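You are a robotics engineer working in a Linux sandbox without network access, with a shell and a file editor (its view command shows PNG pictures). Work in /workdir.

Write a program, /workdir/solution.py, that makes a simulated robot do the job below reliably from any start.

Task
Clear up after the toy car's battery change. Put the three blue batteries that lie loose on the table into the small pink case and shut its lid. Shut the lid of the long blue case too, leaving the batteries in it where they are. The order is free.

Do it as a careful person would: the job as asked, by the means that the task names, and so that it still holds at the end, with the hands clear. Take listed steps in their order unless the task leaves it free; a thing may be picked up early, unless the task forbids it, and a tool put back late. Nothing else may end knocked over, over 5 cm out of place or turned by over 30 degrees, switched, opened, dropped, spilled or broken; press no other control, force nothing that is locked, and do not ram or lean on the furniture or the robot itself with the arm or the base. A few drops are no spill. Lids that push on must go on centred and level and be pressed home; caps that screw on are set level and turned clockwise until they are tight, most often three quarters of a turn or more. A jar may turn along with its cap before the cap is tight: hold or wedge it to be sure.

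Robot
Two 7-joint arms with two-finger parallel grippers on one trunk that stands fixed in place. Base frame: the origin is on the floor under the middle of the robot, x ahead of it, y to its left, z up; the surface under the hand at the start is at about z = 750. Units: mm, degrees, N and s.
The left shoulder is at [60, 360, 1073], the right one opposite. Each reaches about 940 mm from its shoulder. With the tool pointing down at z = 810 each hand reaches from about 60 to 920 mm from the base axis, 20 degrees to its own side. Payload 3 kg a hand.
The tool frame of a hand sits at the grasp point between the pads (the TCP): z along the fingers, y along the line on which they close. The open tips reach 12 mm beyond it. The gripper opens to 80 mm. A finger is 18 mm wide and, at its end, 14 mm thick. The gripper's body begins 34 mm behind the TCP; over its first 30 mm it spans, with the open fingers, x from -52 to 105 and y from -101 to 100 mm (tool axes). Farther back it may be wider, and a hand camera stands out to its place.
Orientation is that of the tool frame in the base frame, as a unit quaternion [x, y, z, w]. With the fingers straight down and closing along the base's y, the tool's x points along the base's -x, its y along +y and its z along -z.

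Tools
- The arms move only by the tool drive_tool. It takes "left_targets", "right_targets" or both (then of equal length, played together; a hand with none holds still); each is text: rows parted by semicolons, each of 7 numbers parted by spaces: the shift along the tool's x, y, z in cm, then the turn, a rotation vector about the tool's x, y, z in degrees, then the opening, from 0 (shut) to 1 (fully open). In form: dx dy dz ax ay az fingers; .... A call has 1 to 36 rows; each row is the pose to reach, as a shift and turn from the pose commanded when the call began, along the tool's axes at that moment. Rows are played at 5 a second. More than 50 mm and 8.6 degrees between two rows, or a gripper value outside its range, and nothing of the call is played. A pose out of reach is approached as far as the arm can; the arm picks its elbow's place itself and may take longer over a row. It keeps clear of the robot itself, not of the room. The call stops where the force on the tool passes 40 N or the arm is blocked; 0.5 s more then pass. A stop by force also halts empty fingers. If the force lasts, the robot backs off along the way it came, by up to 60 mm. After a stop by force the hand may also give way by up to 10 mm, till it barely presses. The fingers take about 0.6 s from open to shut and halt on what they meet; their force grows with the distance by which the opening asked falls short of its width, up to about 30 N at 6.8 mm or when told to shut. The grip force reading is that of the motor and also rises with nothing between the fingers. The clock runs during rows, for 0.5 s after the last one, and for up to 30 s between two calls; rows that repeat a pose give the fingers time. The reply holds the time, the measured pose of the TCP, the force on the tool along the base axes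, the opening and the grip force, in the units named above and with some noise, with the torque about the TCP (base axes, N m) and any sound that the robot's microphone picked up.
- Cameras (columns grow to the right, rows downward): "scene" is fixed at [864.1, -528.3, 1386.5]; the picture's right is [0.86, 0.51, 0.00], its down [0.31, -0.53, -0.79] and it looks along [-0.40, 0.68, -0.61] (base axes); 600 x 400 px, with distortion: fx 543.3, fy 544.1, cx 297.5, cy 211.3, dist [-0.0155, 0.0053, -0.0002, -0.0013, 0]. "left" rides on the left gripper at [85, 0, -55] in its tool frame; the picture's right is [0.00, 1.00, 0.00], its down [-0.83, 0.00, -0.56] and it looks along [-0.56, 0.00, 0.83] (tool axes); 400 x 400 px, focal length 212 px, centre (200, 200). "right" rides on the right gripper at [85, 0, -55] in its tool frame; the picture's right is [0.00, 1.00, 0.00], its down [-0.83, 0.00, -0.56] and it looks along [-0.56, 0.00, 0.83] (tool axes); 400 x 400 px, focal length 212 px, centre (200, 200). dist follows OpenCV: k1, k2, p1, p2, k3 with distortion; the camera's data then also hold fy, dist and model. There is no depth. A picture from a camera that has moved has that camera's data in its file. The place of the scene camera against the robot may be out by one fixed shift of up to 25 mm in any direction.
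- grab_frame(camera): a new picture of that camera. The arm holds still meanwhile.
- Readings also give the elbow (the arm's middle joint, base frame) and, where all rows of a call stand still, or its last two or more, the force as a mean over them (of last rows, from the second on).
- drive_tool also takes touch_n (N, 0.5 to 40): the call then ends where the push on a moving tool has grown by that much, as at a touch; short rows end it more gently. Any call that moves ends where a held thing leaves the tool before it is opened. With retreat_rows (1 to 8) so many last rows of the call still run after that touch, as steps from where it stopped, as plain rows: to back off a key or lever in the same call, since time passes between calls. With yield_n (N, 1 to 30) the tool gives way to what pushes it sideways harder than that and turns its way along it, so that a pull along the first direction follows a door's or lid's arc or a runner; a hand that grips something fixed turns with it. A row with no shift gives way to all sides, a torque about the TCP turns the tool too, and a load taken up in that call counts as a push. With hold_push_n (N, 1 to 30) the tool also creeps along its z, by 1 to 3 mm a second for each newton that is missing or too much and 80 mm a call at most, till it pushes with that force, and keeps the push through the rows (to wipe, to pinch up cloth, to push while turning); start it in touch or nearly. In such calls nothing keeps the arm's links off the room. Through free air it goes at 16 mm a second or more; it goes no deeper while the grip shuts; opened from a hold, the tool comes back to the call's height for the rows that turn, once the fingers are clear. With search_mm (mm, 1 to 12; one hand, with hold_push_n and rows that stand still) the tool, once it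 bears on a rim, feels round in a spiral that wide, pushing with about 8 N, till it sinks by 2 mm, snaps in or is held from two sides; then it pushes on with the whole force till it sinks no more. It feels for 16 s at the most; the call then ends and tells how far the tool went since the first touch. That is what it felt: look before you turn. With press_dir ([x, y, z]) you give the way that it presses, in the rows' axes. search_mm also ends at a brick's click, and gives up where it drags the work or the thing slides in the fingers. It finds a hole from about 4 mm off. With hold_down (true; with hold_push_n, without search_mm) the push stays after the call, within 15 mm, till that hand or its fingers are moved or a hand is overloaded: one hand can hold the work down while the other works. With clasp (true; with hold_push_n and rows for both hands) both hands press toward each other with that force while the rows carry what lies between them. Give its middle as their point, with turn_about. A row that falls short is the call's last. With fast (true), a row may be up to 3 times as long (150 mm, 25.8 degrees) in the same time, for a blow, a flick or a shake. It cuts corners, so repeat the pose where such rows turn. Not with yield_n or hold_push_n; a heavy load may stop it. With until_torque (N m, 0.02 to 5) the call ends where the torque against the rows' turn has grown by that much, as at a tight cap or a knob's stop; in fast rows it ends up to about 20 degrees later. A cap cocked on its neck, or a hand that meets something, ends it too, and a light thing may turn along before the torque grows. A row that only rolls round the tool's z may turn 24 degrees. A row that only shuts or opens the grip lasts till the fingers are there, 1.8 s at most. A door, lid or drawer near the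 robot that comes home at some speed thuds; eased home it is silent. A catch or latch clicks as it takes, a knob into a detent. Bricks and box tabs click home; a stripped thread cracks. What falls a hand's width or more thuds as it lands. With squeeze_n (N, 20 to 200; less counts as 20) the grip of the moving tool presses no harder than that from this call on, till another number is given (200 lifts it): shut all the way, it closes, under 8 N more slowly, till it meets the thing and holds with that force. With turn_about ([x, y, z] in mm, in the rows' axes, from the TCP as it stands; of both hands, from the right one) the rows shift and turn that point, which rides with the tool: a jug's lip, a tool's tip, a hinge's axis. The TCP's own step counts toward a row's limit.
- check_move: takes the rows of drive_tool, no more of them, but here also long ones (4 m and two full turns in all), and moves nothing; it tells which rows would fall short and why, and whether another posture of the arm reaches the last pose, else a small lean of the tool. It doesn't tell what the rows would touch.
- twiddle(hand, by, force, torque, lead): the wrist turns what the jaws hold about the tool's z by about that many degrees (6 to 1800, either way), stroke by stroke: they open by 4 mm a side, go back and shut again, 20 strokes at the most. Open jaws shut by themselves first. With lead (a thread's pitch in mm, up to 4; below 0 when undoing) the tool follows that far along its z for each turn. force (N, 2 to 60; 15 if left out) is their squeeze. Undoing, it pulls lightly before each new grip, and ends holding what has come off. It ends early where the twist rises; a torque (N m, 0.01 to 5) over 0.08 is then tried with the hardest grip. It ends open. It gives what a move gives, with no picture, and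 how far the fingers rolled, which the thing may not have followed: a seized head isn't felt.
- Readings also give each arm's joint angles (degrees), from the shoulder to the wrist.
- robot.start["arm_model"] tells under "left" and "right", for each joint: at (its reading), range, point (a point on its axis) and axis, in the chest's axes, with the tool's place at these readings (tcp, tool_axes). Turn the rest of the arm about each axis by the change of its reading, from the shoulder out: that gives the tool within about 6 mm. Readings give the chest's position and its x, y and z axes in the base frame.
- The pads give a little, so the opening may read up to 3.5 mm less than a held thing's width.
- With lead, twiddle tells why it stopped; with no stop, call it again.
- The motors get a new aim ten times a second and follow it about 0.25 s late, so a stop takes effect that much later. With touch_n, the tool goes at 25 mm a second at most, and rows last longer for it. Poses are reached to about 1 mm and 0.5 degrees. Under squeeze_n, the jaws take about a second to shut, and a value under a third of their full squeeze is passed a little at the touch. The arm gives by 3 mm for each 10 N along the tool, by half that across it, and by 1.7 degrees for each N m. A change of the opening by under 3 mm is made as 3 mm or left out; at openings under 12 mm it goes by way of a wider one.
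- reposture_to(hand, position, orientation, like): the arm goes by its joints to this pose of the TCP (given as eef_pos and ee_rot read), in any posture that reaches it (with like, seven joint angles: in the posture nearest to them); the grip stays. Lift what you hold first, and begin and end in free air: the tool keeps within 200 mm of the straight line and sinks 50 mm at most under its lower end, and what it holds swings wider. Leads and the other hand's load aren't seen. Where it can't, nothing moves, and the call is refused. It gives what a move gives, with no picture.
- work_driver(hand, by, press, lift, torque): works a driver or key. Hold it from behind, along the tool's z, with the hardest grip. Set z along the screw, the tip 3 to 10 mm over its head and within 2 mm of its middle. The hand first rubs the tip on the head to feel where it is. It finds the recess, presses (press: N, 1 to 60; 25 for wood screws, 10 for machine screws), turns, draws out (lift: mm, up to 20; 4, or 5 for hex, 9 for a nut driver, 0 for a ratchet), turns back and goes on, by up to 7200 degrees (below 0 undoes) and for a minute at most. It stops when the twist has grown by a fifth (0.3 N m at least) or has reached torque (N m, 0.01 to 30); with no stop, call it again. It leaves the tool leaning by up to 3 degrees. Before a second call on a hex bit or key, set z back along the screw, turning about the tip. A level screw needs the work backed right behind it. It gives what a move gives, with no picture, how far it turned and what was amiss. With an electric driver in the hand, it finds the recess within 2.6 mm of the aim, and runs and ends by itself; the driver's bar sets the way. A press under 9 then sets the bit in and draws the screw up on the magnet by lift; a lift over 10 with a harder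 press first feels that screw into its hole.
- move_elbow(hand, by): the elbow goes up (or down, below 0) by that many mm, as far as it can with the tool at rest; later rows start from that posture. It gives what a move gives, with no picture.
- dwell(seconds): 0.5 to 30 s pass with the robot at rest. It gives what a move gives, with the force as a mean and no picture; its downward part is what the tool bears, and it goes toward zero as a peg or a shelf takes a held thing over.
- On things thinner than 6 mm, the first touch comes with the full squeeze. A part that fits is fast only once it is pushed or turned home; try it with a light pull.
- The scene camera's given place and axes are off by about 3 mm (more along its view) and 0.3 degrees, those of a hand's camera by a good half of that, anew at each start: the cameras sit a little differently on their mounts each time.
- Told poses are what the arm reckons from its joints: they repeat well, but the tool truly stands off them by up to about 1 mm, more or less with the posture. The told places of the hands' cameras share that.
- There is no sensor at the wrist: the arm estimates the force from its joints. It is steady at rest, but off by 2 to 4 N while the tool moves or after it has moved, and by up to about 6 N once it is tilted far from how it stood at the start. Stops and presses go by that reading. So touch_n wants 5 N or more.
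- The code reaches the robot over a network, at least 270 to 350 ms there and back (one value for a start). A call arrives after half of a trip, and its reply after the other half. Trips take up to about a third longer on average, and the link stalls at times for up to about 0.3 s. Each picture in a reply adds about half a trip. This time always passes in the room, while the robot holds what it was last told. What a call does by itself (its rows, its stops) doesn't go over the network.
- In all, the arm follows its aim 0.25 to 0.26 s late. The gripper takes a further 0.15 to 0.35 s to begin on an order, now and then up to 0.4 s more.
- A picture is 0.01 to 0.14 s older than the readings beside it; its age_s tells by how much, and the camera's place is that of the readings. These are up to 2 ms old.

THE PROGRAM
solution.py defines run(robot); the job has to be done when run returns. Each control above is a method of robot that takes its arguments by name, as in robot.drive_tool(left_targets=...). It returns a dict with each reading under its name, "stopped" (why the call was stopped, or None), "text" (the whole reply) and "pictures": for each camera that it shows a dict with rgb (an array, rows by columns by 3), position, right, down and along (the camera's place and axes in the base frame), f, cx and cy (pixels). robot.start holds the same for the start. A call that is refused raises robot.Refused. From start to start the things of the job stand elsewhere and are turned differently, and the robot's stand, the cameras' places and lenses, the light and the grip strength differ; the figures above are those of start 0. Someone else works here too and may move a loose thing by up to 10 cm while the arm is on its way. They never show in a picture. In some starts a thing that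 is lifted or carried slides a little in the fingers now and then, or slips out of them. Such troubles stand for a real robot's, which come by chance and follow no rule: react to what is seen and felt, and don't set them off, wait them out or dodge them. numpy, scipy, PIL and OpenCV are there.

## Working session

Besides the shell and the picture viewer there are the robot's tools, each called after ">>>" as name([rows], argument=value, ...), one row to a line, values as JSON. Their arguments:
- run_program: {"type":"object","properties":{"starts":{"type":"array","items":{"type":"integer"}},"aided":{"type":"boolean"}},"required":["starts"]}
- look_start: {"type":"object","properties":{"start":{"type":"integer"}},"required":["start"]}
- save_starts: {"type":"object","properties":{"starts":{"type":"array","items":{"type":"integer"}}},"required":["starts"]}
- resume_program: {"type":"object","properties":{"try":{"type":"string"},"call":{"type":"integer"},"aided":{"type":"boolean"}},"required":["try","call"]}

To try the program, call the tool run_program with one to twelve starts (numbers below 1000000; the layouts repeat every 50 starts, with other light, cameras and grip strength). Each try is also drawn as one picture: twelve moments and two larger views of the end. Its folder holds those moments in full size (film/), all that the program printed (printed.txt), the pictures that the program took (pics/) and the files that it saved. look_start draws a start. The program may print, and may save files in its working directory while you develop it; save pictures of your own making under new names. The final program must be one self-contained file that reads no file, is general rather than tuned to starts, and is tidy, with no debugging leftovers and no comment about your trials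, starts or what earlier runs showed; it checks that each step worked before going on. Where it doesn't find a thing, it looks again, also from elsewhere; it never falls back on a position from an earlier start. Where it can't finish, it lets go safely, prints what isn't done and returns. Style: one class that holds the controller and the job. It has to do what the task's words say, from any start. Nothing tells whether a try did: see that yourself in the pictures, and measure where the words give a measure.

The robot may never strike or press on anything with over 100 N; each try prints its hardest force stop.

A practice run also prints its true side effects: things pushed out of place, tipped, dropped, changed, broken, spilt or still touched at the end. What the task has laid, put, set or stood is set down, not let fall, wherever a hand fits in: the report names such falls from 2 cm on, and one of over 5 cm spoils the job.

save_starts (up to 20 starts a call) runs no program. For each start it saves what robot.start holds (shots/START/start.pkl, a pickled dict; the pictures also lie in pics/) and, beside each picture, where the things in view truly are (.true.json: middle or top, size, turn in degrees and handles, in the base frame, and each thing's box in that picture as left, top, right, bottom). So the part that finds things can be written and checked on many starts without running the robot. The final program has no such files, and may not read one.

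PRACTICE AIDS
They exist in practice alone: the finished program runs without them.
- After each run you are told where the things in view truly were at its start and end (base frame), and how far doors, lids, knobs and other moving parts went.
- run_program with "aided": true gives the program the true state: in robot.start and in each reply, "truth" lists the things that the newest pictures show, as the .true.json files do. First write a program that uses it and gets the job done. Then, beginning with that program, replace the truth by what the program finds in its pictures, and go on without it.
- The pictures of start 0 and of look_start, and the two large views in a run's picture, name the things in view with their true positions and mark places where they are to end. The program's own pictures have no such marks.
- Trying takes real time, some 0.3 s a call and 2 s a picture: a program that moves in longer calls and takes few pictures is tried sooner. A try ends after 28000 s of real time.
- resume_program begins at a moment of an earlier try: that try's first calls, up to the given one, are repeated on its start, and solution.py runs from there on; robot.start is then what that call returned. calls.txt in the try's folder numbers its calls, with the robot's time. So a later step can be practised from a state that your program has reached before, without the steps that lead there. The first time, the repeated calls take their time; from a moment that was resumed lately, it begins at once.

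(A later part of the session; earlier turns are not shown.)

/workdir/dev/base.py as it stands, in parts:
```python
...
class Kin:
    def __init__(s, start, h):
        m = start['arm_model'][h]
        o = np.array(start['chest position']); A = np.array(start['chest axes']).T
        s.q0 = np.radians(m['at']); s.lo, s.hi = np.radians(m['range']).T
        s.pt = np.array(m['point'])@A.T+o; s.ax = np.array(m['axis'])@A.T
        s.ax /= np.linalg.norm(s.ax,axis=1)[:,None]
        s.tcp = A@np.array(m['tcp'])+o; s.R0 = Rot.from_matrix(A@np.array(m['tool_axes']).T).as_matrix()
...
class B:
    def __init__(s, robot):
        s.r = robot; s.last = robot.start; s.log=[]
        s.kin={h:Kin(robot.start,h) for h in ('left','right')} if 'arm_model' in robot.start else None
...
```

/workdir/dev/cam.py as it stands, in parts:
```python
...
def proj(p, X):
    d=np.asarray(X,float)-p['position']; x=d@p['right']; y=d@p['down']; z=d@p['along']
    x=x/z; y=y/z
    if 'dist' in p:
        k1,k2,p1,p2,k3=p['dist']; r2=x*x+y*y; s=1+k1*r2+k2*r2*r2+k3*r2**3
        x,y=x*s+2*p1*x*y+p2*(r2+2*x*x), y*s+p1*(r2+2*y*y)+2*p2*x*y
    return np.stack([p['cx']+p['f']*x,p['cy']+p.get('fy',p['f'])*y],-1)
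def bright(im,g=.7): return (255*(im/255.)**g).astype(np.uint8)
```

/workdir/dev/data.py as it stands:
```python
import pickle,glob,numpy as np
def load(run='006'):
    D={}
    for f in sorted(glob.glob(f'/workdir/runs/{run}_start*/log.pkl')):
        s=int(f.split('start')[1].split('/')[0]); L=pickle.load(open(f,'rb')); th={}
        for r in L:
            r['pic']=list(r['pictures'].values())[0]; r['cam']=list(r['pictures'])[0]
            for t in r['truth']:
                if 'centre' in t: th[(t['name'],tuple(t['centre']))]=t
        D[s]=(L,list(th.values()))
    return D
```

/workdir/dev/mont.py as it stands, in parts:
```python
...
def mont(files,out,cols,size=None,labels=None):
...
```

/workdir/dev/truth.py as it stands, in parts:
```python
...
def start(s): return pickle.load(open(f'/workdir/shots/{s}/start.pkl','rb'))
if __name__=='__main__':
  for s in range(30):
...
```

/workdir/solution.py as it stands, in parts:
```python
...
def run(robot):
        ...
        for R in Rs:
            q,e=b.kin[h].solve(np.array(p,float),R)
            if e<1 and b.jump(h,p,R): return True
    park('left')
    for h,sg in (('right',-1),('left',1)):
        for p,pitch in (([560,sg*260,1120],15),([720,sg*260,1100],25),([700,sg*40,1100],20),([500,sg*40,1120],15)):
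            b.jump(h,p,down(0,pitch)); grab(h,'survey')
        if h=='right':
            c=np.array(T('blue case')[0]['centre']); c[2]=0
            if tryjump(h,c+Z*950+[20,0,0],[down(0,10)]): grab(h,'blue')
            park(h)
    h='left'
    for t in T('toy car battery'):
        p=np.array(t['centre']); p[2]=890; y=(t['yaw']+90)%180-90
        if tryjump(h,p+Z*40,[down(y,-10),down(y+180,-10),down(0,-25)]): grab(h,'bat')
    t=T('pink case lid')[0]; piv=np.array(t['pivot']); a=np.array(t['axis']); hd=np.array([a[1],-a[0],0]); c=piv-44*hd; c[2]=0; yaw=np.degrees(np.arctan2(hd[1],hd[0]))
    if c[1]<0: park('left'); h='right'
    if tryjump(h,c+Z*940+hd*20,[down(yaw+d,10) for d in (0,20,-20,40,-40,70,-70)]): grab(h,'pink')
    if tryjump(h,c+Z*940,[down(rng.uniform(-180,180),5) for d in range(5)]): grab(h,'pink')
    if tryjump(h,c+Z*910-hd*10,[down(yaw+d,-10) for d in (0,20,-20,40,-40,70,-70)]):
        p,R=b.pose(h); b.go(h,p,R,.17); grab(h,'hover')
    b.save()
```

View /workdir/dev/m1.png

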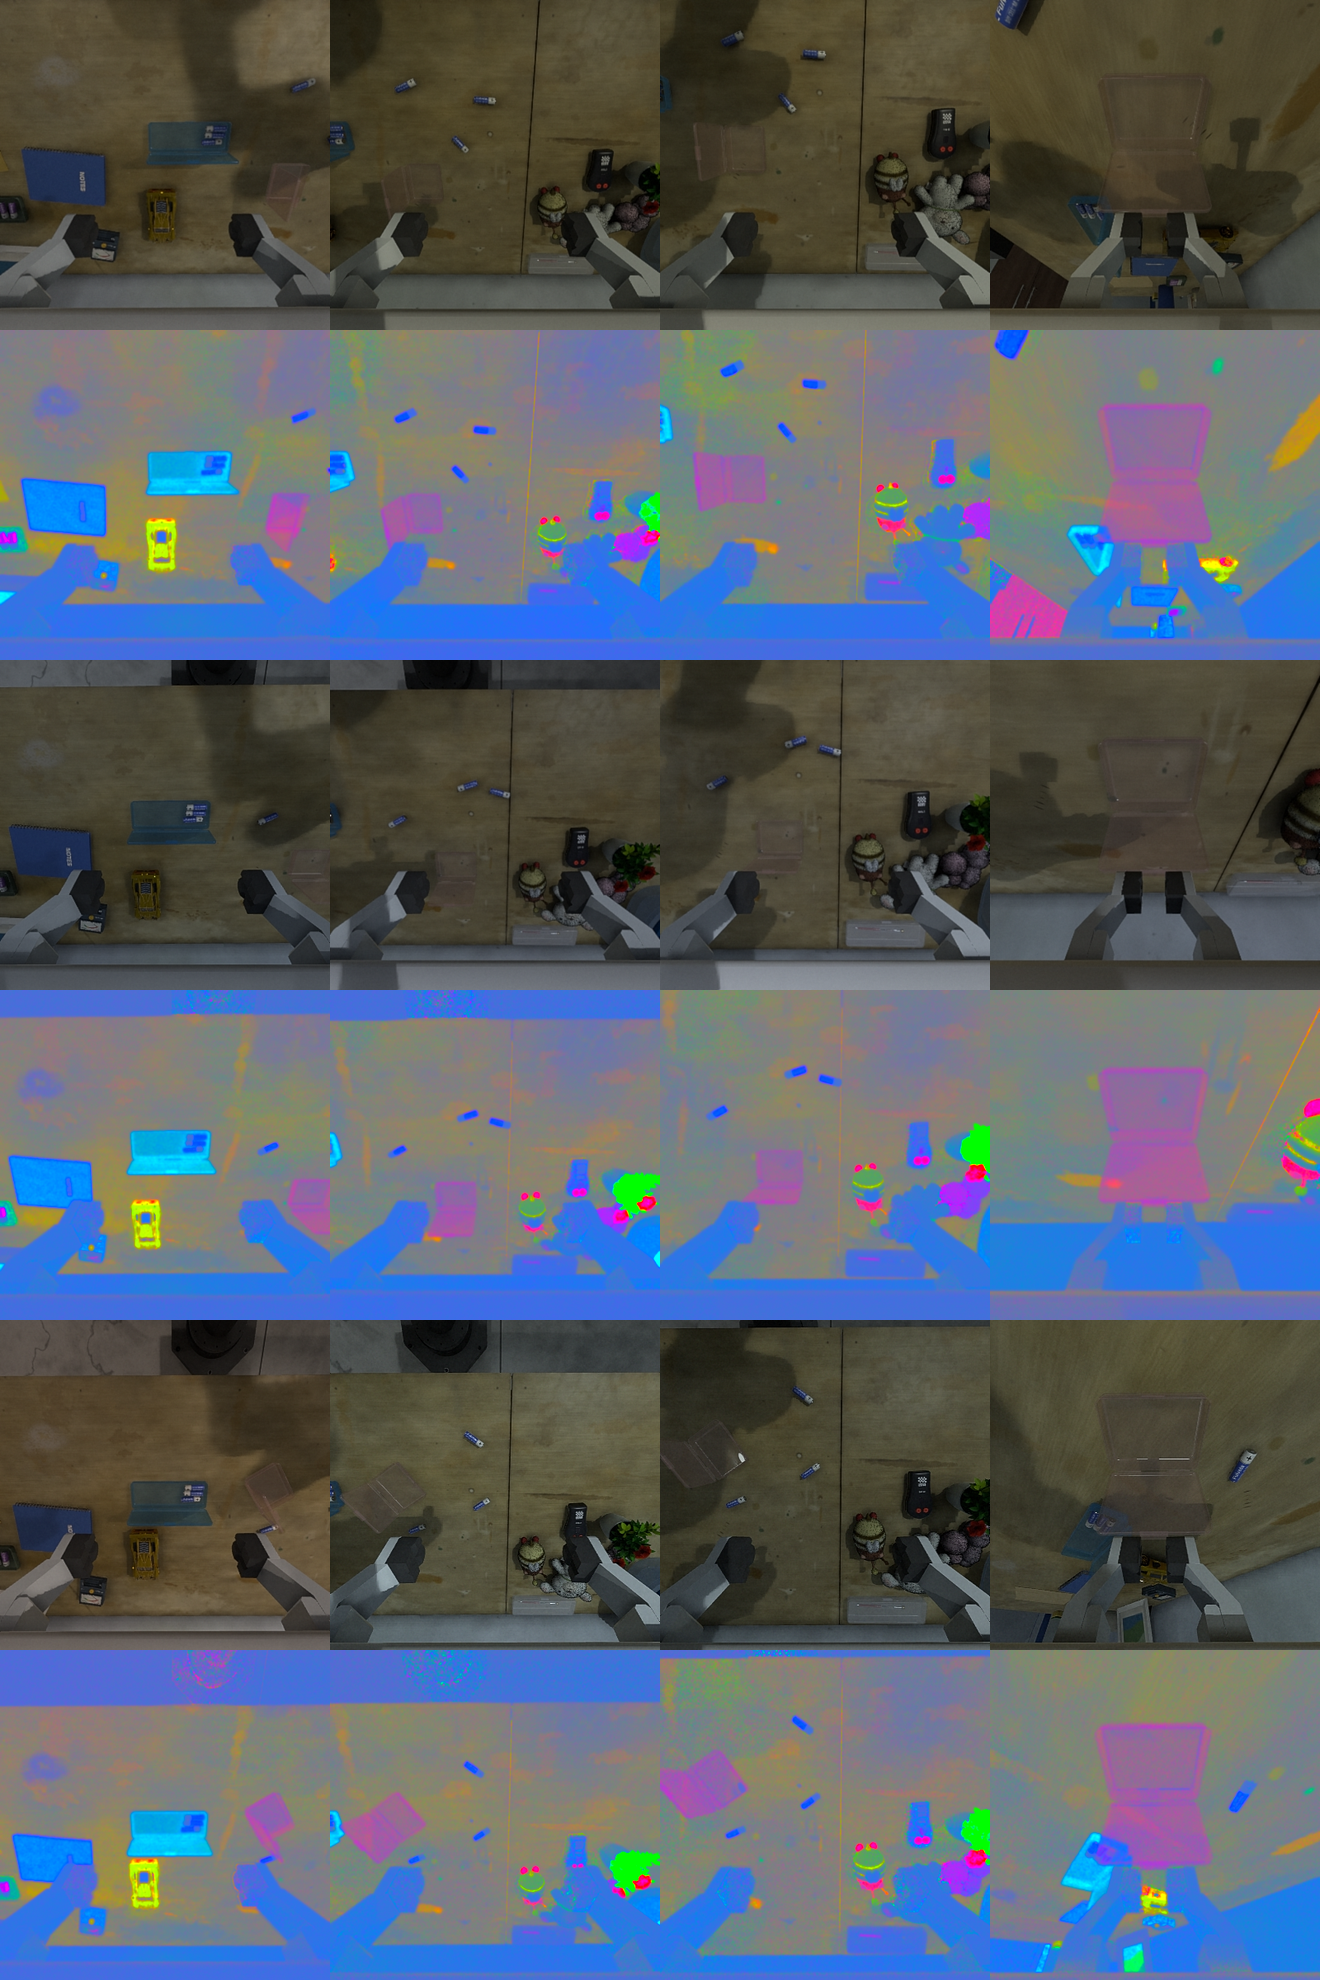

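```bash
cd /workdir/dev; cat > stats.py <<'E'
from data import *; from mont import *; from cam import *
D=load()
Z=np.array([0,0,1.])
def casepts(c,h,L,W,H,T,a=90):
    u=np.array([h[1],-h[0],0]); c=np.array([c[0],c[1],750.])
    base=np.array([c+u*i*L/2+h*j*W/2+Z*k*H for i in(-1,1) for j in(-1,1) for k in(0,1)])
    piv=c+h*W/2+Z*H; a=np.radians(a); e=-h*np.cos(a)+Z*np.sin(a); n=h*np.sin(a)+Z*np.cos(a)
    lid=np.array([piv+u*i*L/2+e*j*W+n*k*T for i in(-1,1) for j in(0,1) for k in(0,1)])
    return base,lid
def mask(p,parts,er):
    m=np.zeros((400,400),np.uint8)
    for X in parts:
        if ((X-p['position'])@p['along']).min()<20: continue
        cv2.fillConvexPoly(m,cv2.convexHull(((proj(p,X)-.5)*16).astype(np.int32)),1,shift=4)
    m[245:]=0
    return cv2.erode(m,np.ones((er,er),np.uint8))>0
def chroma(im):
    l=np.log(cv2.GaussianBlur(im.astype(np.float32),(0,0),.8)+2); return np.dstack([l[...,0]-l[...,1],l[...,2]-l[...,1]])
def get(th):
    t=[t for t in th if t['name']=='pink case lid'][0]; c=[t for t in th if t['name']=='pink case'][0]; y=np.radians(c['yaw'])
    P=casepts(c['centre'],np.array([-np.sin(y),np.cos(y),0]),112,88,22,10)
    c=[t for t in th if t['name']=='blue case'][0]; B=casepts(c['centre'],np.array([1.,0,0]),200,74,20,10)
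    return P,B
if __name__=='__main__':
  np.set_printoptions(precision=2,suppress=True,linewidth=200); ims=[]
  for s,(L,th) in D.items():
    P,B=get(th); S={k:[] for k in('pink','blue','bat','white','grey','ref')}
    for r in L:
        p=r['pic']; c=chroma(p['rgb']); ref=np.median(c[:250].reshape(-1,2),0); c-=ref
        if r['cam']=='left': S['ref'].append(ref[None]); S['grey'].append(c[385:398,100:300].reshape(-1,2))
        S['pink'].append(c[mask(p,P,5)]); S['blue'].append(c[mask(p,B,3)])
        for t in th:
            if t['name']=='toy car battery':
                y=np.radians(t['yaw']); a=np.array([np.cos(y),np.sin(y),0]); n=np.array([-a[1],a[0],0])
                for k,(e0,e1) in (('bat',(-22,5)),('white',(13,23))):
                    X=np.array([t['centre']+a*e+5*(n*np.cos(w)+Z*np.sin(w)) for e in(e0,e1) for w in np.arange(0,6.2,.5)])
                    S[k].append(c[mask(p,[X],1)])
        if s in(0,11) and r['tag'] in('hover','pink','blue') and len(ims)<6:
            im=cv2.resize(bright(p['rgb']),None,fx=2,fy=2,interpolation=cv2.INTER_CUBIC)
            for X in (*P,*B):
                if ((X-p['position'])@p['along']).min()>20:
                    for q in proj(p,X): cv2.circle(im,tuple(int(v) for v in (q*2-.5)*16),20,(0,255,0),-1,shift=4)
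            ims.append(im[100:600,150:650])
    print(s,*[f"{k} {np.percentile(np.concatenate(v),[10,50,90],axis=0).T}".replace('\n','') for k,v in S.items() if k in('pink','blue','bat','white')], 'grey',np.median(np.concatenate(S['grey']),0),'ref',np.median(np.concatenate(S['ref']),0),np.ptp(np.concatenate(S['ref']),axis=0))
  mont(ims,'m1.png',3)
E
python3 stats.py | tr -s ' '
```

```text
0 pink [[0.01 0.04 0.08] [0.03 0.12 0.2 ]] blue [[-0.56 -0.37 -0.22] [ 0.32 0.42 0.65]] bat [[-0.35 -0.22 -0.12] [ 0.49 0.73 0.98]] white [[-0.12 -0.1 -0.07] [ 0.2 0.29 0.33]] grey [-0.1 0.3] ref [ 0.09 -0.28] [0.01 0.04]
11 pink [[0.03 0.05 0.08] [0.04 0.1 0.18]] blue [[-0.51 -0.33 -0.18] [ 0.3 0.39 0.6 ]] bat [[-0.37 -0.23 -0.12] [ 0.48 0.75 0.99]] white [[-0.12 -0.1 -0.06] [ 0.17 0.29 0.34]] grey [-0.09 0.26] ref [ 0.03 -0.31] [0.02 0.08]
16 pink [[0.01 0.05 0.09] [0.01 0.08 0.15]] blue [[-0.56 -0.38 -0.22] [ 0.31 0.4 0.61]] bat [[-0.4 -0.24 -0.14] [ 0.54 0.78 1.03]] white [[-0.12 -0.1 -0.06] [ 0.2 0.29 0.33]] grey [-0.1 0.3] ref [ 0.05 -0.28] [0.02 0.03]
18 pink [[0.02 0.07 0.1 ] [0.05 0.14 0.2 ]] blue [[-0.49 -0.33 -0.21] [ 0.3 0.37 0.57]] bat [[-0.34 -0.23 -0.15] [ 0.56 0.75 0.97]] white [[-0.12 -0.1 -0.07] [ 0.22 0.3 0.34]] grey [-0.09 0.3 ] ref [ 0.08 -0.34] [0.02 0.06]
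2 pink [[0.01 0.04 0.08] [0.07 0.11 0.19]] blue [[-0.54 -0.35 -0.21] [ 0.31 0.41 0.62]] bat [[-0.39 -0.26 -0.16] [ 0.61 0.82 1.05]] white [[-0.12 -0.11 -0.08] [ 0.26 0.32 0.38]] grey [-0.1 0.32] ref [ 0.1 -0.44] [0.02 0.07]
26 pink [[0.01 0.03 0.07] [0.08 0.11 0.21]] blue [[-0.58 -0.34 -0.16] [ 0.31 0.41 0.67]] bat [[-0.32 -0.22 -0.14] [ 0.53 0.73 0.94]] white [[-0.13 -0.1 -0.06] [ 0.18 0.28 0.33]] grey [-0.13 0.34] ref [ 0.09 -0.33] [0.02 0.05]
3 pink [[0.02 0.04 0.08] [0.05 0.11 0.19]] blue [[-0.5 -0.32 -0.2 ] [ 0.3 0.38 0.6 ]] bat [[-0.31 -0.21 -0.14] [ 0.56 0.73 0.95]] white [[-0.12 -0.11 -0.07] [ 0.24 0.31 0.34]] grey [-0.09 0.29] ref [ 0.1 -0.33] [0.02 0.07]
5 pink [[0.01 0.05 0.08] [0.06 0.13 0.2 ]] blue [[-0.59 -0.41 -0.23] [ 0.31 0.47 0.66]] bat [[-0.33 -0.23 -0.15] [ 0.58 0.76 0.97]] white [[-0.12 -0.1 -0.07] [ 0.24 0.3 0.35]] grey [-0.1 0.3] ref [ 0.15 -0.39] [0.01 0.09]
6 pink [[0.02 0.05 0.09] [0.06 0.1 0.16]] blue [[-0.5 -0.32 -0.18] [ 0.3 0.39 0.62]] bat [[-0.4 -0.25 -0.16] [ 0.55 0.77 1.03]] white [[-0.14 -0.12 -0.09] [ 0.26 0.31 0.39]] grey [-0.1 0.3] ref [ 0.09 -0.34] [0.02 0.06]
7 pink [[0.01 0.04 0.07] [0.07 0.11 0.16]] blue [[-0.53 -0.34 -0.18] [ 0.3 0.38 0.6 ]] bat [[-0.35 -0.22 -0.12] [ 0.51 0.74 0.98]] white [[-0.14 -0.11 -0.06] [ 0.2 0.31 0.42]] grey [-0.09 0.3 ] ref [ 0.07 -0.26] [0.02 0.05]
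8 pink [[0.01 0.06 0.1 ] [0.06 0.12 0.17]] blue [[-0.55 -0.38 -0.22] [ 0.32 0.42 0.66]] bat [[-0.35 -0.22 -0.1 ] [ 0.46 0.75 0.97]] white [[-0.13 -0.11 -0.07] [ 0.2 0.31 0.37]] grey [-0.09 0.3 ] ref [ 0.07 -0.32] [0.03 0.14]
9 pink [[0. 0.04 0.08] [0.05 0.12 0.18]] blue [[-0.56 -0.35 -0.19] [ 0.31 0.41 0.66]] bat [[-0.35 -0.23 -0.14] [ 0.54 0.77 0.98]] white [[-0.15 -0.11 -0.06] [ 0.23 0.32 0.4 ]] grey [-0.1 0.31] ref [ 0.08 -0.35] [0.02 0.09]
```

View /workdir/dev/m1.png

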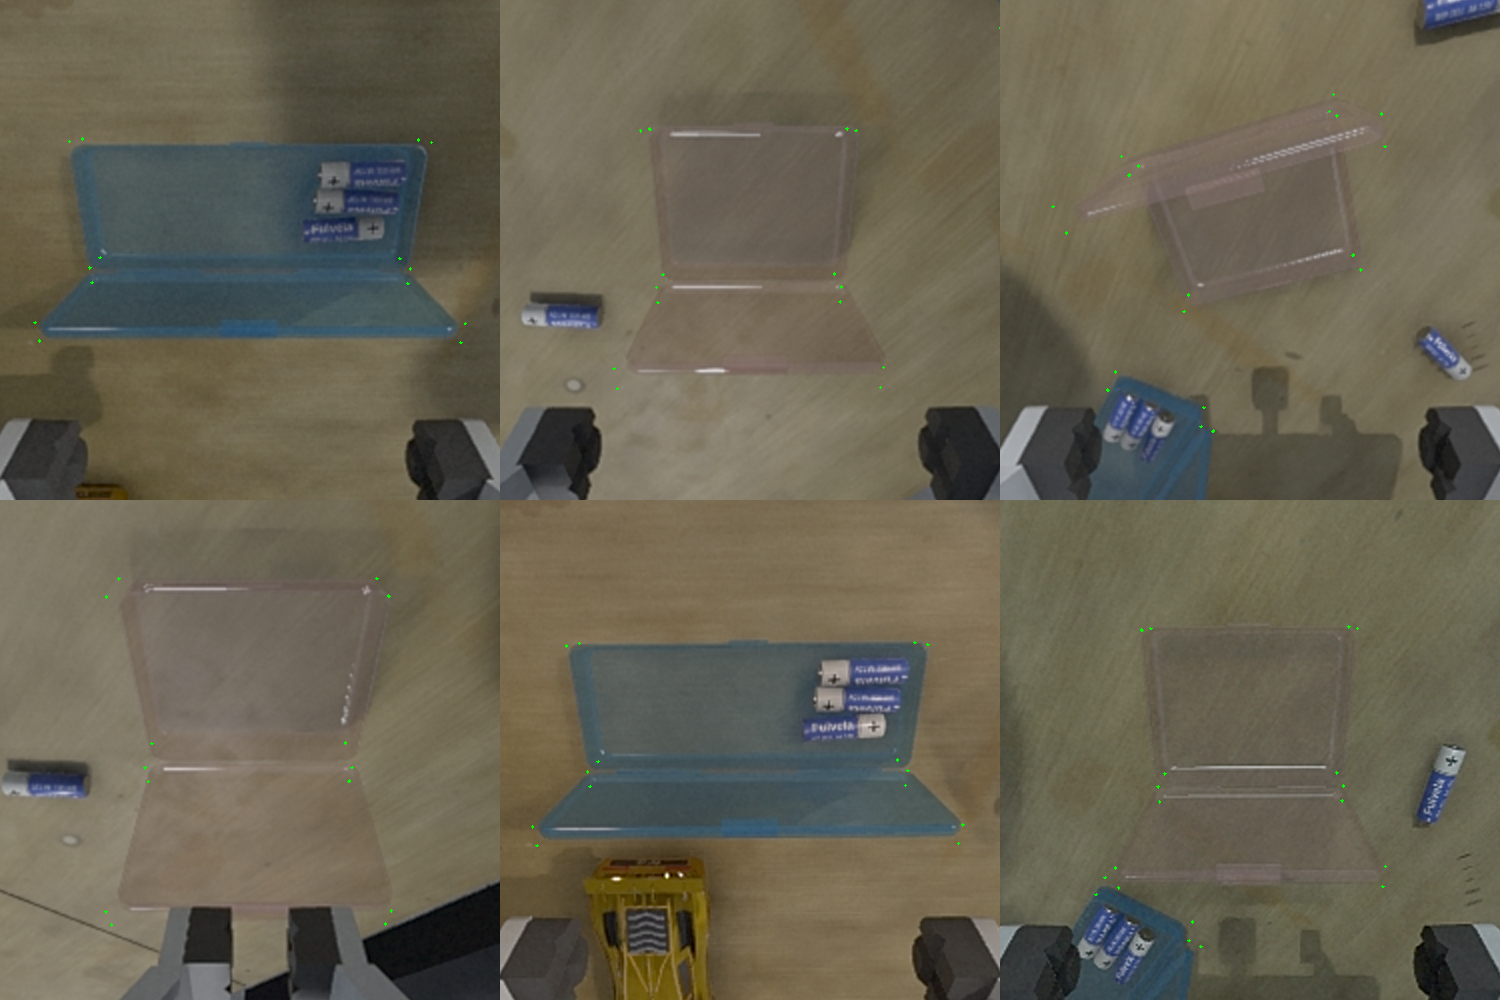

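```bash
cd /workdir; mkdir -p src; cat > src/00_head.py <<'E'
"""Put the three loose batteries into the pink case and shut the lids of both cases.

Lengths are in mm and angles in degrees, in the base frame unless said otherwise.
A battery's pose is (x, y, heading of its white end); a case's pose is
(x, y, heading from its middle to its hinge, angle of its lid).
"""
import itertools
from types import SimpleNamespace

import cv2
import numpy as np
from scipy import ndimage, optimize
from scipy.spatial.transform import Rotation

TABLE = 750.0
UP = np.array([0.0, 0.0, 1.0])
HANDS = ("left", "right")

BATTERY_COUNT = 3
BATTERY_RADIUS, BATTERY_HALF = 7.0, 25.0
WHITE_FROM = 9.0             # where the white end begins, from the battery's middle
WALL, LID_DEPTH = 4.0, 9.0   # of either case
PINK = SimpleNamespace(name="pink", length=112.0, width=88.0, height=22.0)
BLUE = SimpleNamespace(name="blue", length=200.0, width=74.0, height=20.0)

MAP_STEP = 2.0
MAP_X, MAP_Y = np.arange(200.0, 1100.0, MAP_STEP), np.arange(-640.0, 640.0, MAP_STEP)
FINE = 2                     # outlines are fitted on pictures enlarged this many times


def heading(angle):
    """Level unit vector(s) pointing that many degrees from the base's x."""
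    angle = np.radians(angle)
    return np.stack([np.cos(angle), np.sin(angle), np.zeros_like(angle)], axis=-1)


def wrap(angle, period=360.0):
    return (angle + period / 2) % period - period / 2


def ramp(value, low, high):
    """0 up to low, 1 from high on, linear between."""
    return np.clip((value - low) / (high - low), 0.0, 1.0)


E
cat > src/20_see.py <<'E'
    # ------------------------------------------------------------------ pictures

    def make_view(self, hand, picture):
        """Turn a picture into maps of evidence: +1 for a thing, -1 against, 0 where hidden.

        Colours are taken as log ratios against the wood, which cancels shadows and cast.
        """
        light = np.log(cv2.GaussianBlur(picture["rgb"].astype(np.float32), (0, 0), 0.8) + 2)
        chroma = light[..., [0, 2]] - light[..., [1]]
        sample = chroma[:len(chroma) * 3 // 5:3, ::3].reshape(-1, 2)
        usual = self.wood.setdefault(hand, np.median(sample, axis=0))
        red, blue = (sample - usual).T
        alike = (abs(red + blue / 3) < 0.04) & (abs(blue) < 0.15)
        wood = np.median(sample[alike], axis=0) if alike.mean() > 0.1 else usual
        red, blue = cv2.split(cv2.resize(chroma - wood, None, fx=FINE, fy=FINE))
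        rosy, grey = red + blue / 3, blue - 2 * red
        covered = ramp(grey, 0.17, 0.33)
        teal = ramp(-rosy, 0.05, 0.13) * ramp(-red - 0.55 * blue, -0.05, 0.03) * ramp(blue, 0.08, 0.22)
        label = ramp(blue, 0.42, 0.58) * ramp(rosy, -0.14, -0.08)
        pink = ramp(rosy, 0.025, 0.065) * ramp(blue, -0.12, -0.02) * (1 - ramp(rosy, 0.22, 0.3))
        bare = 1 - covered
        return SimpleNamespace(
            origin=picture["position"], f=picture["f"] * FINE,
            axes=np.array([picture["right"], picture["down"], picture["along"]]),
            centre=np.array([picture["cx"], picture["cy"]]) * FINE - 0.5,
            maps=dict(pink=(2 * pink - 1) * bare, blue=teal - bare * (1 - teal),
                      label=label - bare - teal, white=covered - 1.5 * label - bare - teal,
                      wood=bare * (1 - ramp(abs(rosy), 0.05, 0.09)) * ramp(blue, -0.5, -0.35)))

    @staticmethod
    def project(view, points):
        """Pixels of base-frame points; those behind the camera land far outside."""
        local = (points - view.origin) @ view.axes.T
        return view.centre + view.f * local[..., :2] / np.maximum(local[..., 2:], 5.0)

    def table_map(self, views, name, height):
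        """One kind of evidence on a level plane, averaged over the views; 0 where unseen."""
        x, y = np.meshgrid(MAP_X, MAP_Y, indexing="ij")
        points = np.stack([x, y, np.full_like(x, height)], axis=-1)
        total, weights = np.zeros_like(x), np.full_like(x, 1e-12)
        for view in views:
            pixels = self.project(view, points).astype(np.float32)
            evidence = view.maps[name]
            inside = ((pixels > 0) & (pixels < np.array(evidence.shape[::-1]) - 1)).all(axis=-1)
            weight = inside / ((points - view.origin) ** 2).sum(axis=-1)
            total += weight * cv2.remap(evidence, pixels, None, cv2.INTER_LINEAR)
            weights += weight
        return (total / weights).astype(np.float32)

    @staticmethod
    def map_point(index):
        return np.array([MAP_X[0], MAP_Y[0]]) + MAP_STEP * np.asarray(index)

    def outline(self, view, solids, pad=0):
        """The pixels covered by convex solids: a window of the picture and a mask in it."""
        size = np.array(view.maps["wood"].shape[::-1])
        corners = [np.clip(self.project(view, solid), -2000, 3000) for solid in solids]
        every = np.concatenate(corners)
        low = np.clip(every.min(axis=0) - pad - 1, 0, size - 1).astype(int)
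        high = np.clip(every.max(axis=0) + pad + 2, low + 1, size).astype(int)
        mask = np.zeros((high - low)[::-1], np.uint8)
        for points in corners:
            cv2.fillConvexPoly(mask, cv2.convexHull(((points - low) * 16).astype(np.int32)), 1, shift=4)
        return np.s_[low[1]:high[1], low[0]:high[0]], mask

    def support(self, views, parts):
        """Evidence summed over the outlines of parts, which maps a map's name to solids."""
        total = 0.0
        for view, (name, solids) in itertools.product(views, parts.items()):
            window, mask = self.outline(view, solids)
            total += cv2.mean(view.maps[name][window], mask)[0] * cv2.countNonZero(mask)
        return total

    def fit(self, views, model, pose, steps, rounds=150):
        """The pose near the given one whose outline has most support, and that support."""
        pose = np.array(pose, float)
        for step in steps:
            simplex = pose + np.vstack([np.zeros(len(pose)), step * np.eye(len(pose))])
            best = optimize.minimize(
                lambda p: -self.support(views, model(p)), pose, method="Nelder-Mead",
                options=dict(initial_simplex=simplex, maxfev=rounds, xatol=step / 20, fatol=np.inf))
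            pose = best.x
        return pose, -best.fun

    def agreement(self, views, name, solids):
        """Mean evidence within an outline less what spills round it: 1 for a perfect match."""
        within, around = [], []
        for view in views:
            window, mask = self.outline(view, solids, pad=12)
            evidence = view.maps[name][window]
            inner, outer = (cv2.dilate(mask, np.ones((n, n), np.uint8)) for n in (9, 25))
            within.append(evidence[mask > 0])
            around.append(evidence[outer > inner])
        within, around = np.concatenate(within), np.concatenate(around)
        if len(within) < 100 or len(around) == 0:
            return 0.0
        return within.mean() - 2 * np.maximum(around, 0).mean()

    # ------------------------------------------------------------------ shapes

    @staticmethod
    def case_frames(case, pose):
        """Origin and axes (as rows) of a case's base and of its lid, whose origin is the hinge."""
        back, along = heading(pose[2]), heading(pose[2] - 90)
        foot = np.array([pose[0], pose[1], TABLE])
        hinge = foot + back * case.width / 2 + UP * case.height
        cos, sin, _ = heading(np.clip(pose[3], 0.0, 95.0))
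        return ((foot, np.array([along, back, UP])),
                (hinge, np.array([along, UP * sin - back * cos, UP * cos + back * sin])))

    def case_model(self, case, pose):
        """Base and lid as two convex solids with rounded corners."""
        (foot, base_axes), (hinge, lid_axes) = self.case_frames(case, pose)
        round_off = heading(np.repeat([0, 90, 180, 270], 4) + np.tile([0.01, 30, 60, 89.99], 4))
        rim = np.sign(round_off) * (np.array([case.length, case.width, 0]) / 2 - CORNER) + CORNER * round_off
        face = rim - BEVEL * round_off
        base = np.vstack([face, rim + UP * BEVEL, rim + UP * case.height])
        lid = np.vstack([rim, face + UP * LID_SEEN]) + [0, case.width / 2, 0]
        return {case.name: [foot + base @ base_axes, hinge + lid @ lid_axes]}

    @staticmethod
    def battery_model(middle, axis):
        """The blue and the white part of a battery as two cylinders."""
        side = np.cross(axis, UP)
        side /= np.linalg.norm(side)
        ring = middle + BATTERY_RADIUS * heading(np.arange(0, 360, 30))[:, :2] @ [side, np.cross(axis, side)]
        foot, seam, top = (ring + axis * at for at in (-BATTERY_HALF, WHITE_FROM, BATTERY_HALF - 1))
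        return {"label": [np.vstack([foot, seam])], "white": [np.vstack([seam, top])]}

    def lying_model(self, pose, floor):
        return self.battery_model(np.array([pose[0], pose[1], floor + BATTERY_RADIUS]), heading(pose[2]))

    # ------------------------------------------------------------------ finding things

    def find_case(self, case, views, near=None):
        """The pose of a case in the views, or None. With near, it is sought round that pose."""
        def model(pose):
            return self.case_model(case, pose)

        def match(pose):
            return self.agreement(views, case.name, model(pose)[case.name])

        def refine(pose):
            pose = self.fit(views, model, pose, (6, 2))[0]
            return np.array([pose[0], pose[1], wrap(pose[2]), np.clip(pose[3], 0.0, 95.0)])

        if near is not None:
            pose = refine(near)
            if match(pose) > 0.6 and np.linalg.norm(pose[:2] - near[:2]) < 10:
                return pose
        colour = np.maximum(self.table_map(views, case.name, TABLE + case.height / 2), 0)
        heat = ndimage.uniform_filter(colour, int(case.width / MAP_STEP))
        if near is not None:
            heat *= np.hypot(*np.meshgrid(MAP_X - near[0], MAP_Y - near[1], indexing="ij")) < 200
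        lid = 90.0 if near is None else near[3]
        found = []
        for _ in range(3):
            index = np.unravel_index(heat.argmax(), heat.shape)
            if heat[index] < 0.2:
                break
            seed = self.map_point(index)
            heat *= np.hypot(*np.meshgrid(MAP_X - seed[0], MAP_Y - seed[1], indexing="ij")) > case.length
            tries = [self.fit(views, lambda p: model([*p, lid]), [*seed, turn], (20,), rounds=45)
                     for turn in range(0, 360, 30)]
            found += [refine([*pose, lid]) for pose, _ in sorted(tries, key=lambda t: -t[1])[:2]]
        found = [pose for pose in found if match(pose) > 0.45]
        return max(found, key=lambda pose: self.support(views, model(pose)), default=None)

    def find_batteries(self, views, floor=TABLE):
        """Poses of the batteries that lie at that level in the views, the clearest first."""
        label, white = (self.table_map(views, name, floor + BATTERY_RADIUS) for name in ("label", "white"))
        blobs, _ = ndimage.label(label > 0.2)
        areas = np.bincount(blobs.ravel()) * MAP_STEP ** 2
        seeds = (blobs > 0) & ((areas > 120) & (areas < 2500))[blobs]
        spots = self.map_point(np.argwhere(ndimage.binary_dilation(seeds, iterations=2)))
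        turns = np.arange(0.0, 360.0, 10.0)
        poses = np.column_stack([np.repeat(spots, len(turns), axis=0), np.tile(turns, len(spots))])
        poses[:, :2] += heading(poses[:, 2])[:, :2] * (BATTERY_HALF - WHITE_FROM) / 2

        def score(evidence, stations):
            total = 0.0
            for along, across in itertools.product(stations, (-4.5, 0.0, 4.5)):
                points = poses[:, :2] + (heading(poses[:, 2]) * along + heading(poses[:, 2] + 90) * across)[:, :2]
                total += ndimage.map_coordinates(evidence, ((points - self.map_point((0, 0))) / MAP_STEP).T, order=1)
            return total / (3 * len(stations))

        found = []
        blue, pale = score(label, (-21, -15, -9, -3, 3)), score(white, (14, 20))
        quality = np.where((blue > 0.25) & (pale > -0.3), 0.7 * blue + 0.3 * pale, 0.0)
        while len(poses) and quality.max() > 0.25:
            first = poses[quality.argmax()]
            pose = self.fit(views, lambda p: self.lying_model(p, floor), first, (3, 1), rounds=80)[0]
            found.append(pose)
            for taken in (first, pose):
                quality[self.battery_gap(taken, poses) < -4] = 0.0
        return found

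    @staticmethod
    def battery_gap(pose, others):
        """Free distance between a lying battery and each of some others."""
        stations = np.linspace(-1, 1, 7)[:, None] * (BATTERY_HALF - BATTERY_RADIUS)
        own = pose[:2] + stations * heading(pose[2])[:2]
        theirs = others[:, None, :2] + stations * heading(others[:, 2])[:, None, :2]
        return np.linalg.norm(theirs[:, :, None] - own, axis=-1).min(axis=(1, 2)) - 2 * BATTERY_RADIUS
E
cat > dev/tsee.py <<'E'
import sys,time
from data import *
src=open('/workdir/src/00_head.py').read()+'CORNER,BEVEL,LID_SEEN=8.,2.,7.\nclass C:\n    def __init__(s): s.wood={}\n'+open('/workdir/src/20_see.py').read()
exec(src)
D=load(); np.set_printoptions(precision=1,suppress=True,linewidth=200)
def tr(th):
    c=[t for t in th if t['name']=='pink case'][0]; b=[t for t in th if t['name']=='blue case'][0]
    return np.array([*c['centre'][:2],c['yaw']+90,90]),np.array([*b['centre'][:2],0,90]),np.array([[*t['centre'][:2],t['yaw']] for t in th if t['name']=='toy car battery'])
def err(p,t):
    if p is None: return None
    e=p-t; e[2]=wrap(e[2]); return e
if __name__=='__main__':
  for s,(L,th) in D.items():
    c=C(); P,B,bats=tr(th)
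    for r in L: r['v']=c.make_view(r['cam'],r['pic'])
    sv=[r['v'] for i,r in enumerate(L) if r['tag']=='survey' and not (i and (r['pic']['position']==L[i-1]['pic']['position']).all())]
    t=time.time(); p=c.find_case(PINK,sv); b=c.find_case(BLUE,sv); t1=time.time()-t; t=time.time(); f=c.find_batteries(sv)
    ag=lambda case,p,v: round(float(c.agreement(v,case.name,c.case_model(case,p)[case.name])),2)
    print(s,'pink',err(p,P),ag(PINK,P,sv),'blue',err(b,B),ag(BLUE,B,sv),'t',round(t1,1),round(time.time()-t,1))
    def be(f):
        o=[]
        for q in f:
            k=np.argmin(np.hypot(*(bats[:,:2]-q[:2]).T)); e=err(q,bats[k]); o.append(str(e) if abs(e[:2]).max()<15 else '!'+str(q.round()))
        return ' '.join(o)
    print('    bats',be([q for q in f if abs(q[0]-B[0])>40 or abs(q[1]-B[1])>100]))
    print('    close',*[r['tag'][0]+str(err(c.find_case(PINK,[r['v']],p),P))+str(ag(PINK,P,[r['v']])) for r in L if r['tag'] in('pink','hover')],*[err(c.find_case(BLUE,[r['v']],b),B) for r in L if r['tag']=='blue'])
E
cd dev; python3 tsee.py | tr -s ' '
```

```text
0 pink [-2.4 2.2 -0.1 -0.3] 0.84 blue [0.9 0.4 0.4 1.2] 0.83 t 3.7 4.2
 bats [-2.3 2.8 1.3] [0.1 1.2 1.3] [-1.9 2. -0.6] ![ 692. -487. 0.]
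 close p[-0.4 -3.7 0. 0.2]0.85 p[1.1 3.1 0.2 0.2]0.84 h[-1.2 -2.4 -0.1 0.7]0.9 [ 1.8 -0.6 0.3 0.6]
11 pink [-1.6 -0.1 0.4 2.9] 0.87 blue [ 0. -0. -0.1 1. ] 0.82 t 3.3 6.7
 bats [ 0. -0.6 -0.4] [-1.8 -1.3 0.4] [-0.4 -0.4 0.7] ![ 787. -537. -4.] ![774. 496. 242.] ![ 816. -540. -3.] ![ 767. -536. 181.]
 close p[-1.2 0.4 -0.2 2.9]0.83 p[-0.9 0.7 -0.2 2.9]0.89 h[-0.9 0.3 0.1 5. ]0.73 [-0.7 0.6 0.1 1.2]
16 pink [ 0.6 0.8 -0.1 -0. ] 0.82 blue [1.8 2.3 0.3 0.2] 0.83 t 4.4 4.9
 bats [1.4 1.3 0.5] [ 1.4 0.3 -1.5] [ 1.1 -0.1 1.3] ![664. 551. 176.] ![ 696. -484. 180.] ![ 692. -481. -1.]
 close p[-1.5 0.2 0. 0.6]0.78 p[-1.6 0.1 0.4 0.4]0.75 h[-2.4 1.3 -0.2 5. ]0.67 [ 2.1 2.6 0.1 -0.6]
18 pink [1.6 1.3 1. 1.5] 0.7 blue [ 2.1 -0.2 0.2 1.5] 0.8 t 4.6 3.0
 bats [-0.9 0.2 -0.5] [-0.2 0.5 1.7] [0.2 1.6 2.1]
 close [ 2. -0.1 0.4 1. ]
2 pink [-0.6 -1.7 0.6 0.3] 0.87 blue [ 0.8 -0.7 0.2 0.1] 0.83 t 3.3 2.9
 bats [-0.7 -0.5 -1. ] [-1. 0.6 0.6] [-0.6 -0. -0.1]
 close p[0.2 0.6 0.2 0.9]0.79 p[ 1.4 -1.6 0.2 0. ]0.84 h[-0. -0.2 0.2 1.8]0.75 [ 1.3 -0.8 0.1 0.3]
26 pink [ 0.5 -1. -0.2 0.1] 0.67 blue [ 0.4 -0.6 -0.2 1.1] 0.85 t 3.3 4.5
 bats [ 0.8 -1.2 1.7] [ 3.3 1.3 -0.7] [ 3.3 -0.6 1.9] ![ 736. -590. 348.] ![ 717. -587. 173.]
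 close p[-0.1 -1.6 0.2 1.4]0.74 p[-0. -0.9 0.1 0.1]0.75 h[-0.3 -2.5 0.5 3.3]0.65 [ 0.5 -0.2 -0. 0.8]
3 pink [ 0.1 -0.4 -0.2 0.4] 0.85 blue [-0.4 -1.8 -0.2 1. ] 0.81 t 3.2 6.3
 bats [-0. -0.9 0.1] [-0.2 -1.3 -0.4] [ 0.5 -0.7 0. ] ![ 766. -537. 171.] ![ 815. -541. 8.] ![782. 498. 281.] ![ 815. -541. 13.]
 close p[-0.2 0.2 -0.5 0.7]0.92 p[-0.1 -0.5 -0.3 0.1]0.9 h[-0.2 0.9 -0.5 1.9]0.79 [ 0.7 -1.9 0. 0.5]
5 pink [-0.2 -0.4 -0.2 1.4] 0.91 blue [-0.2 -0. 0.1 1.5] 0.88 t 5.0 2.9
 bats [0. 0.6 0.3] [0.1 0.9 1.5] [0.9 0.7 1.3]
 close p[-1.1 -1.1 -0.3 0.6]0.93 p[-0.7 -1.7 -0.4 0.6]0.82 h[-0.6 -0.3 0.1 1.1]0.87 [-0.1 0.1 0. 1.5]
6 pink [1.3 0.2 0.7 0.3] 0.89 blue [1.8 0.5 0.1 0.9] 0.78 t 5.1 6.1
 bats [1.6 1.4 1.9] [1.2 0.3 0.8] [2.2 2. 0.4] ![ 791. -487. -5.] ![765. 551. 197.] ![ 816. -490. 15.]
 close p[ 1.4 -1.3 0.6 0.7]0.77 p[ 1.3 -1.5 0.7 0.6]0.76 h[ 1.5 -1.7 0.8 1.8]0.69 [ 0.8 -0.1 0. 0.8]
7 pink [ 0.2 1.2 -1.3 0.8] 0.8 blue [-1.9 4.3 0.2 1. ] 0.82 t 4.7 5.2
 bats [ 1.2 -1.1 0.8] [ 1.3 -0.5 1.8] [-0. 1.5 1.7] ![723. 494. 244.] ![ 737. -533. 352.]
 close p[ 1.5 -1.8 0.3 -0.6]0.81 p[ 2.1 -1.2 -0. -0.4]0.82 h[ 3.4 -1. 0.2 -0.5]0.73 [-1.6 4.1 0.3 0.8]
8 pink [ 2. 0.7 -1.3 1.9] 0.71 blue [-1.9 -0.4 0.1 2.8] 0.86 t 3.3 8.8
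 bats [-0.1 0.4 -0.1] [ 0.8 0.4 -1.1] [1.5 1.5 0.4] ![714. 450. 197.] ![ 696. -530. 342.] ![ 738. -593. 349.] ![ 796. -538. 343.] ![ 751. -534. 193.]
 close p[-0. -3.2 0.6 5. ]0.86 [-1.6 0.5 0. 2.7]
9 pink [ 1.1 0. -0.4 1.4] 0.85 blue [ 2.6 -1.1 -0.1 0.6] 0.82 t 3.8 5.1
 bats [-0. -0.4 -0.5] [ 2.2 -1.1 0.5] [ 1.5 -0.7 1. ] ![ 690. -540. 351.] ![661. 497. 200.]
 close p[-0.6 1.1 -0.4 0.9]0.75 p[0.8 0.5 0.1 0.8]0.77 h[-0.8 2.1 -0.1 5. ]0.66 [ 3.1 -1.5 0. 0.4]
```

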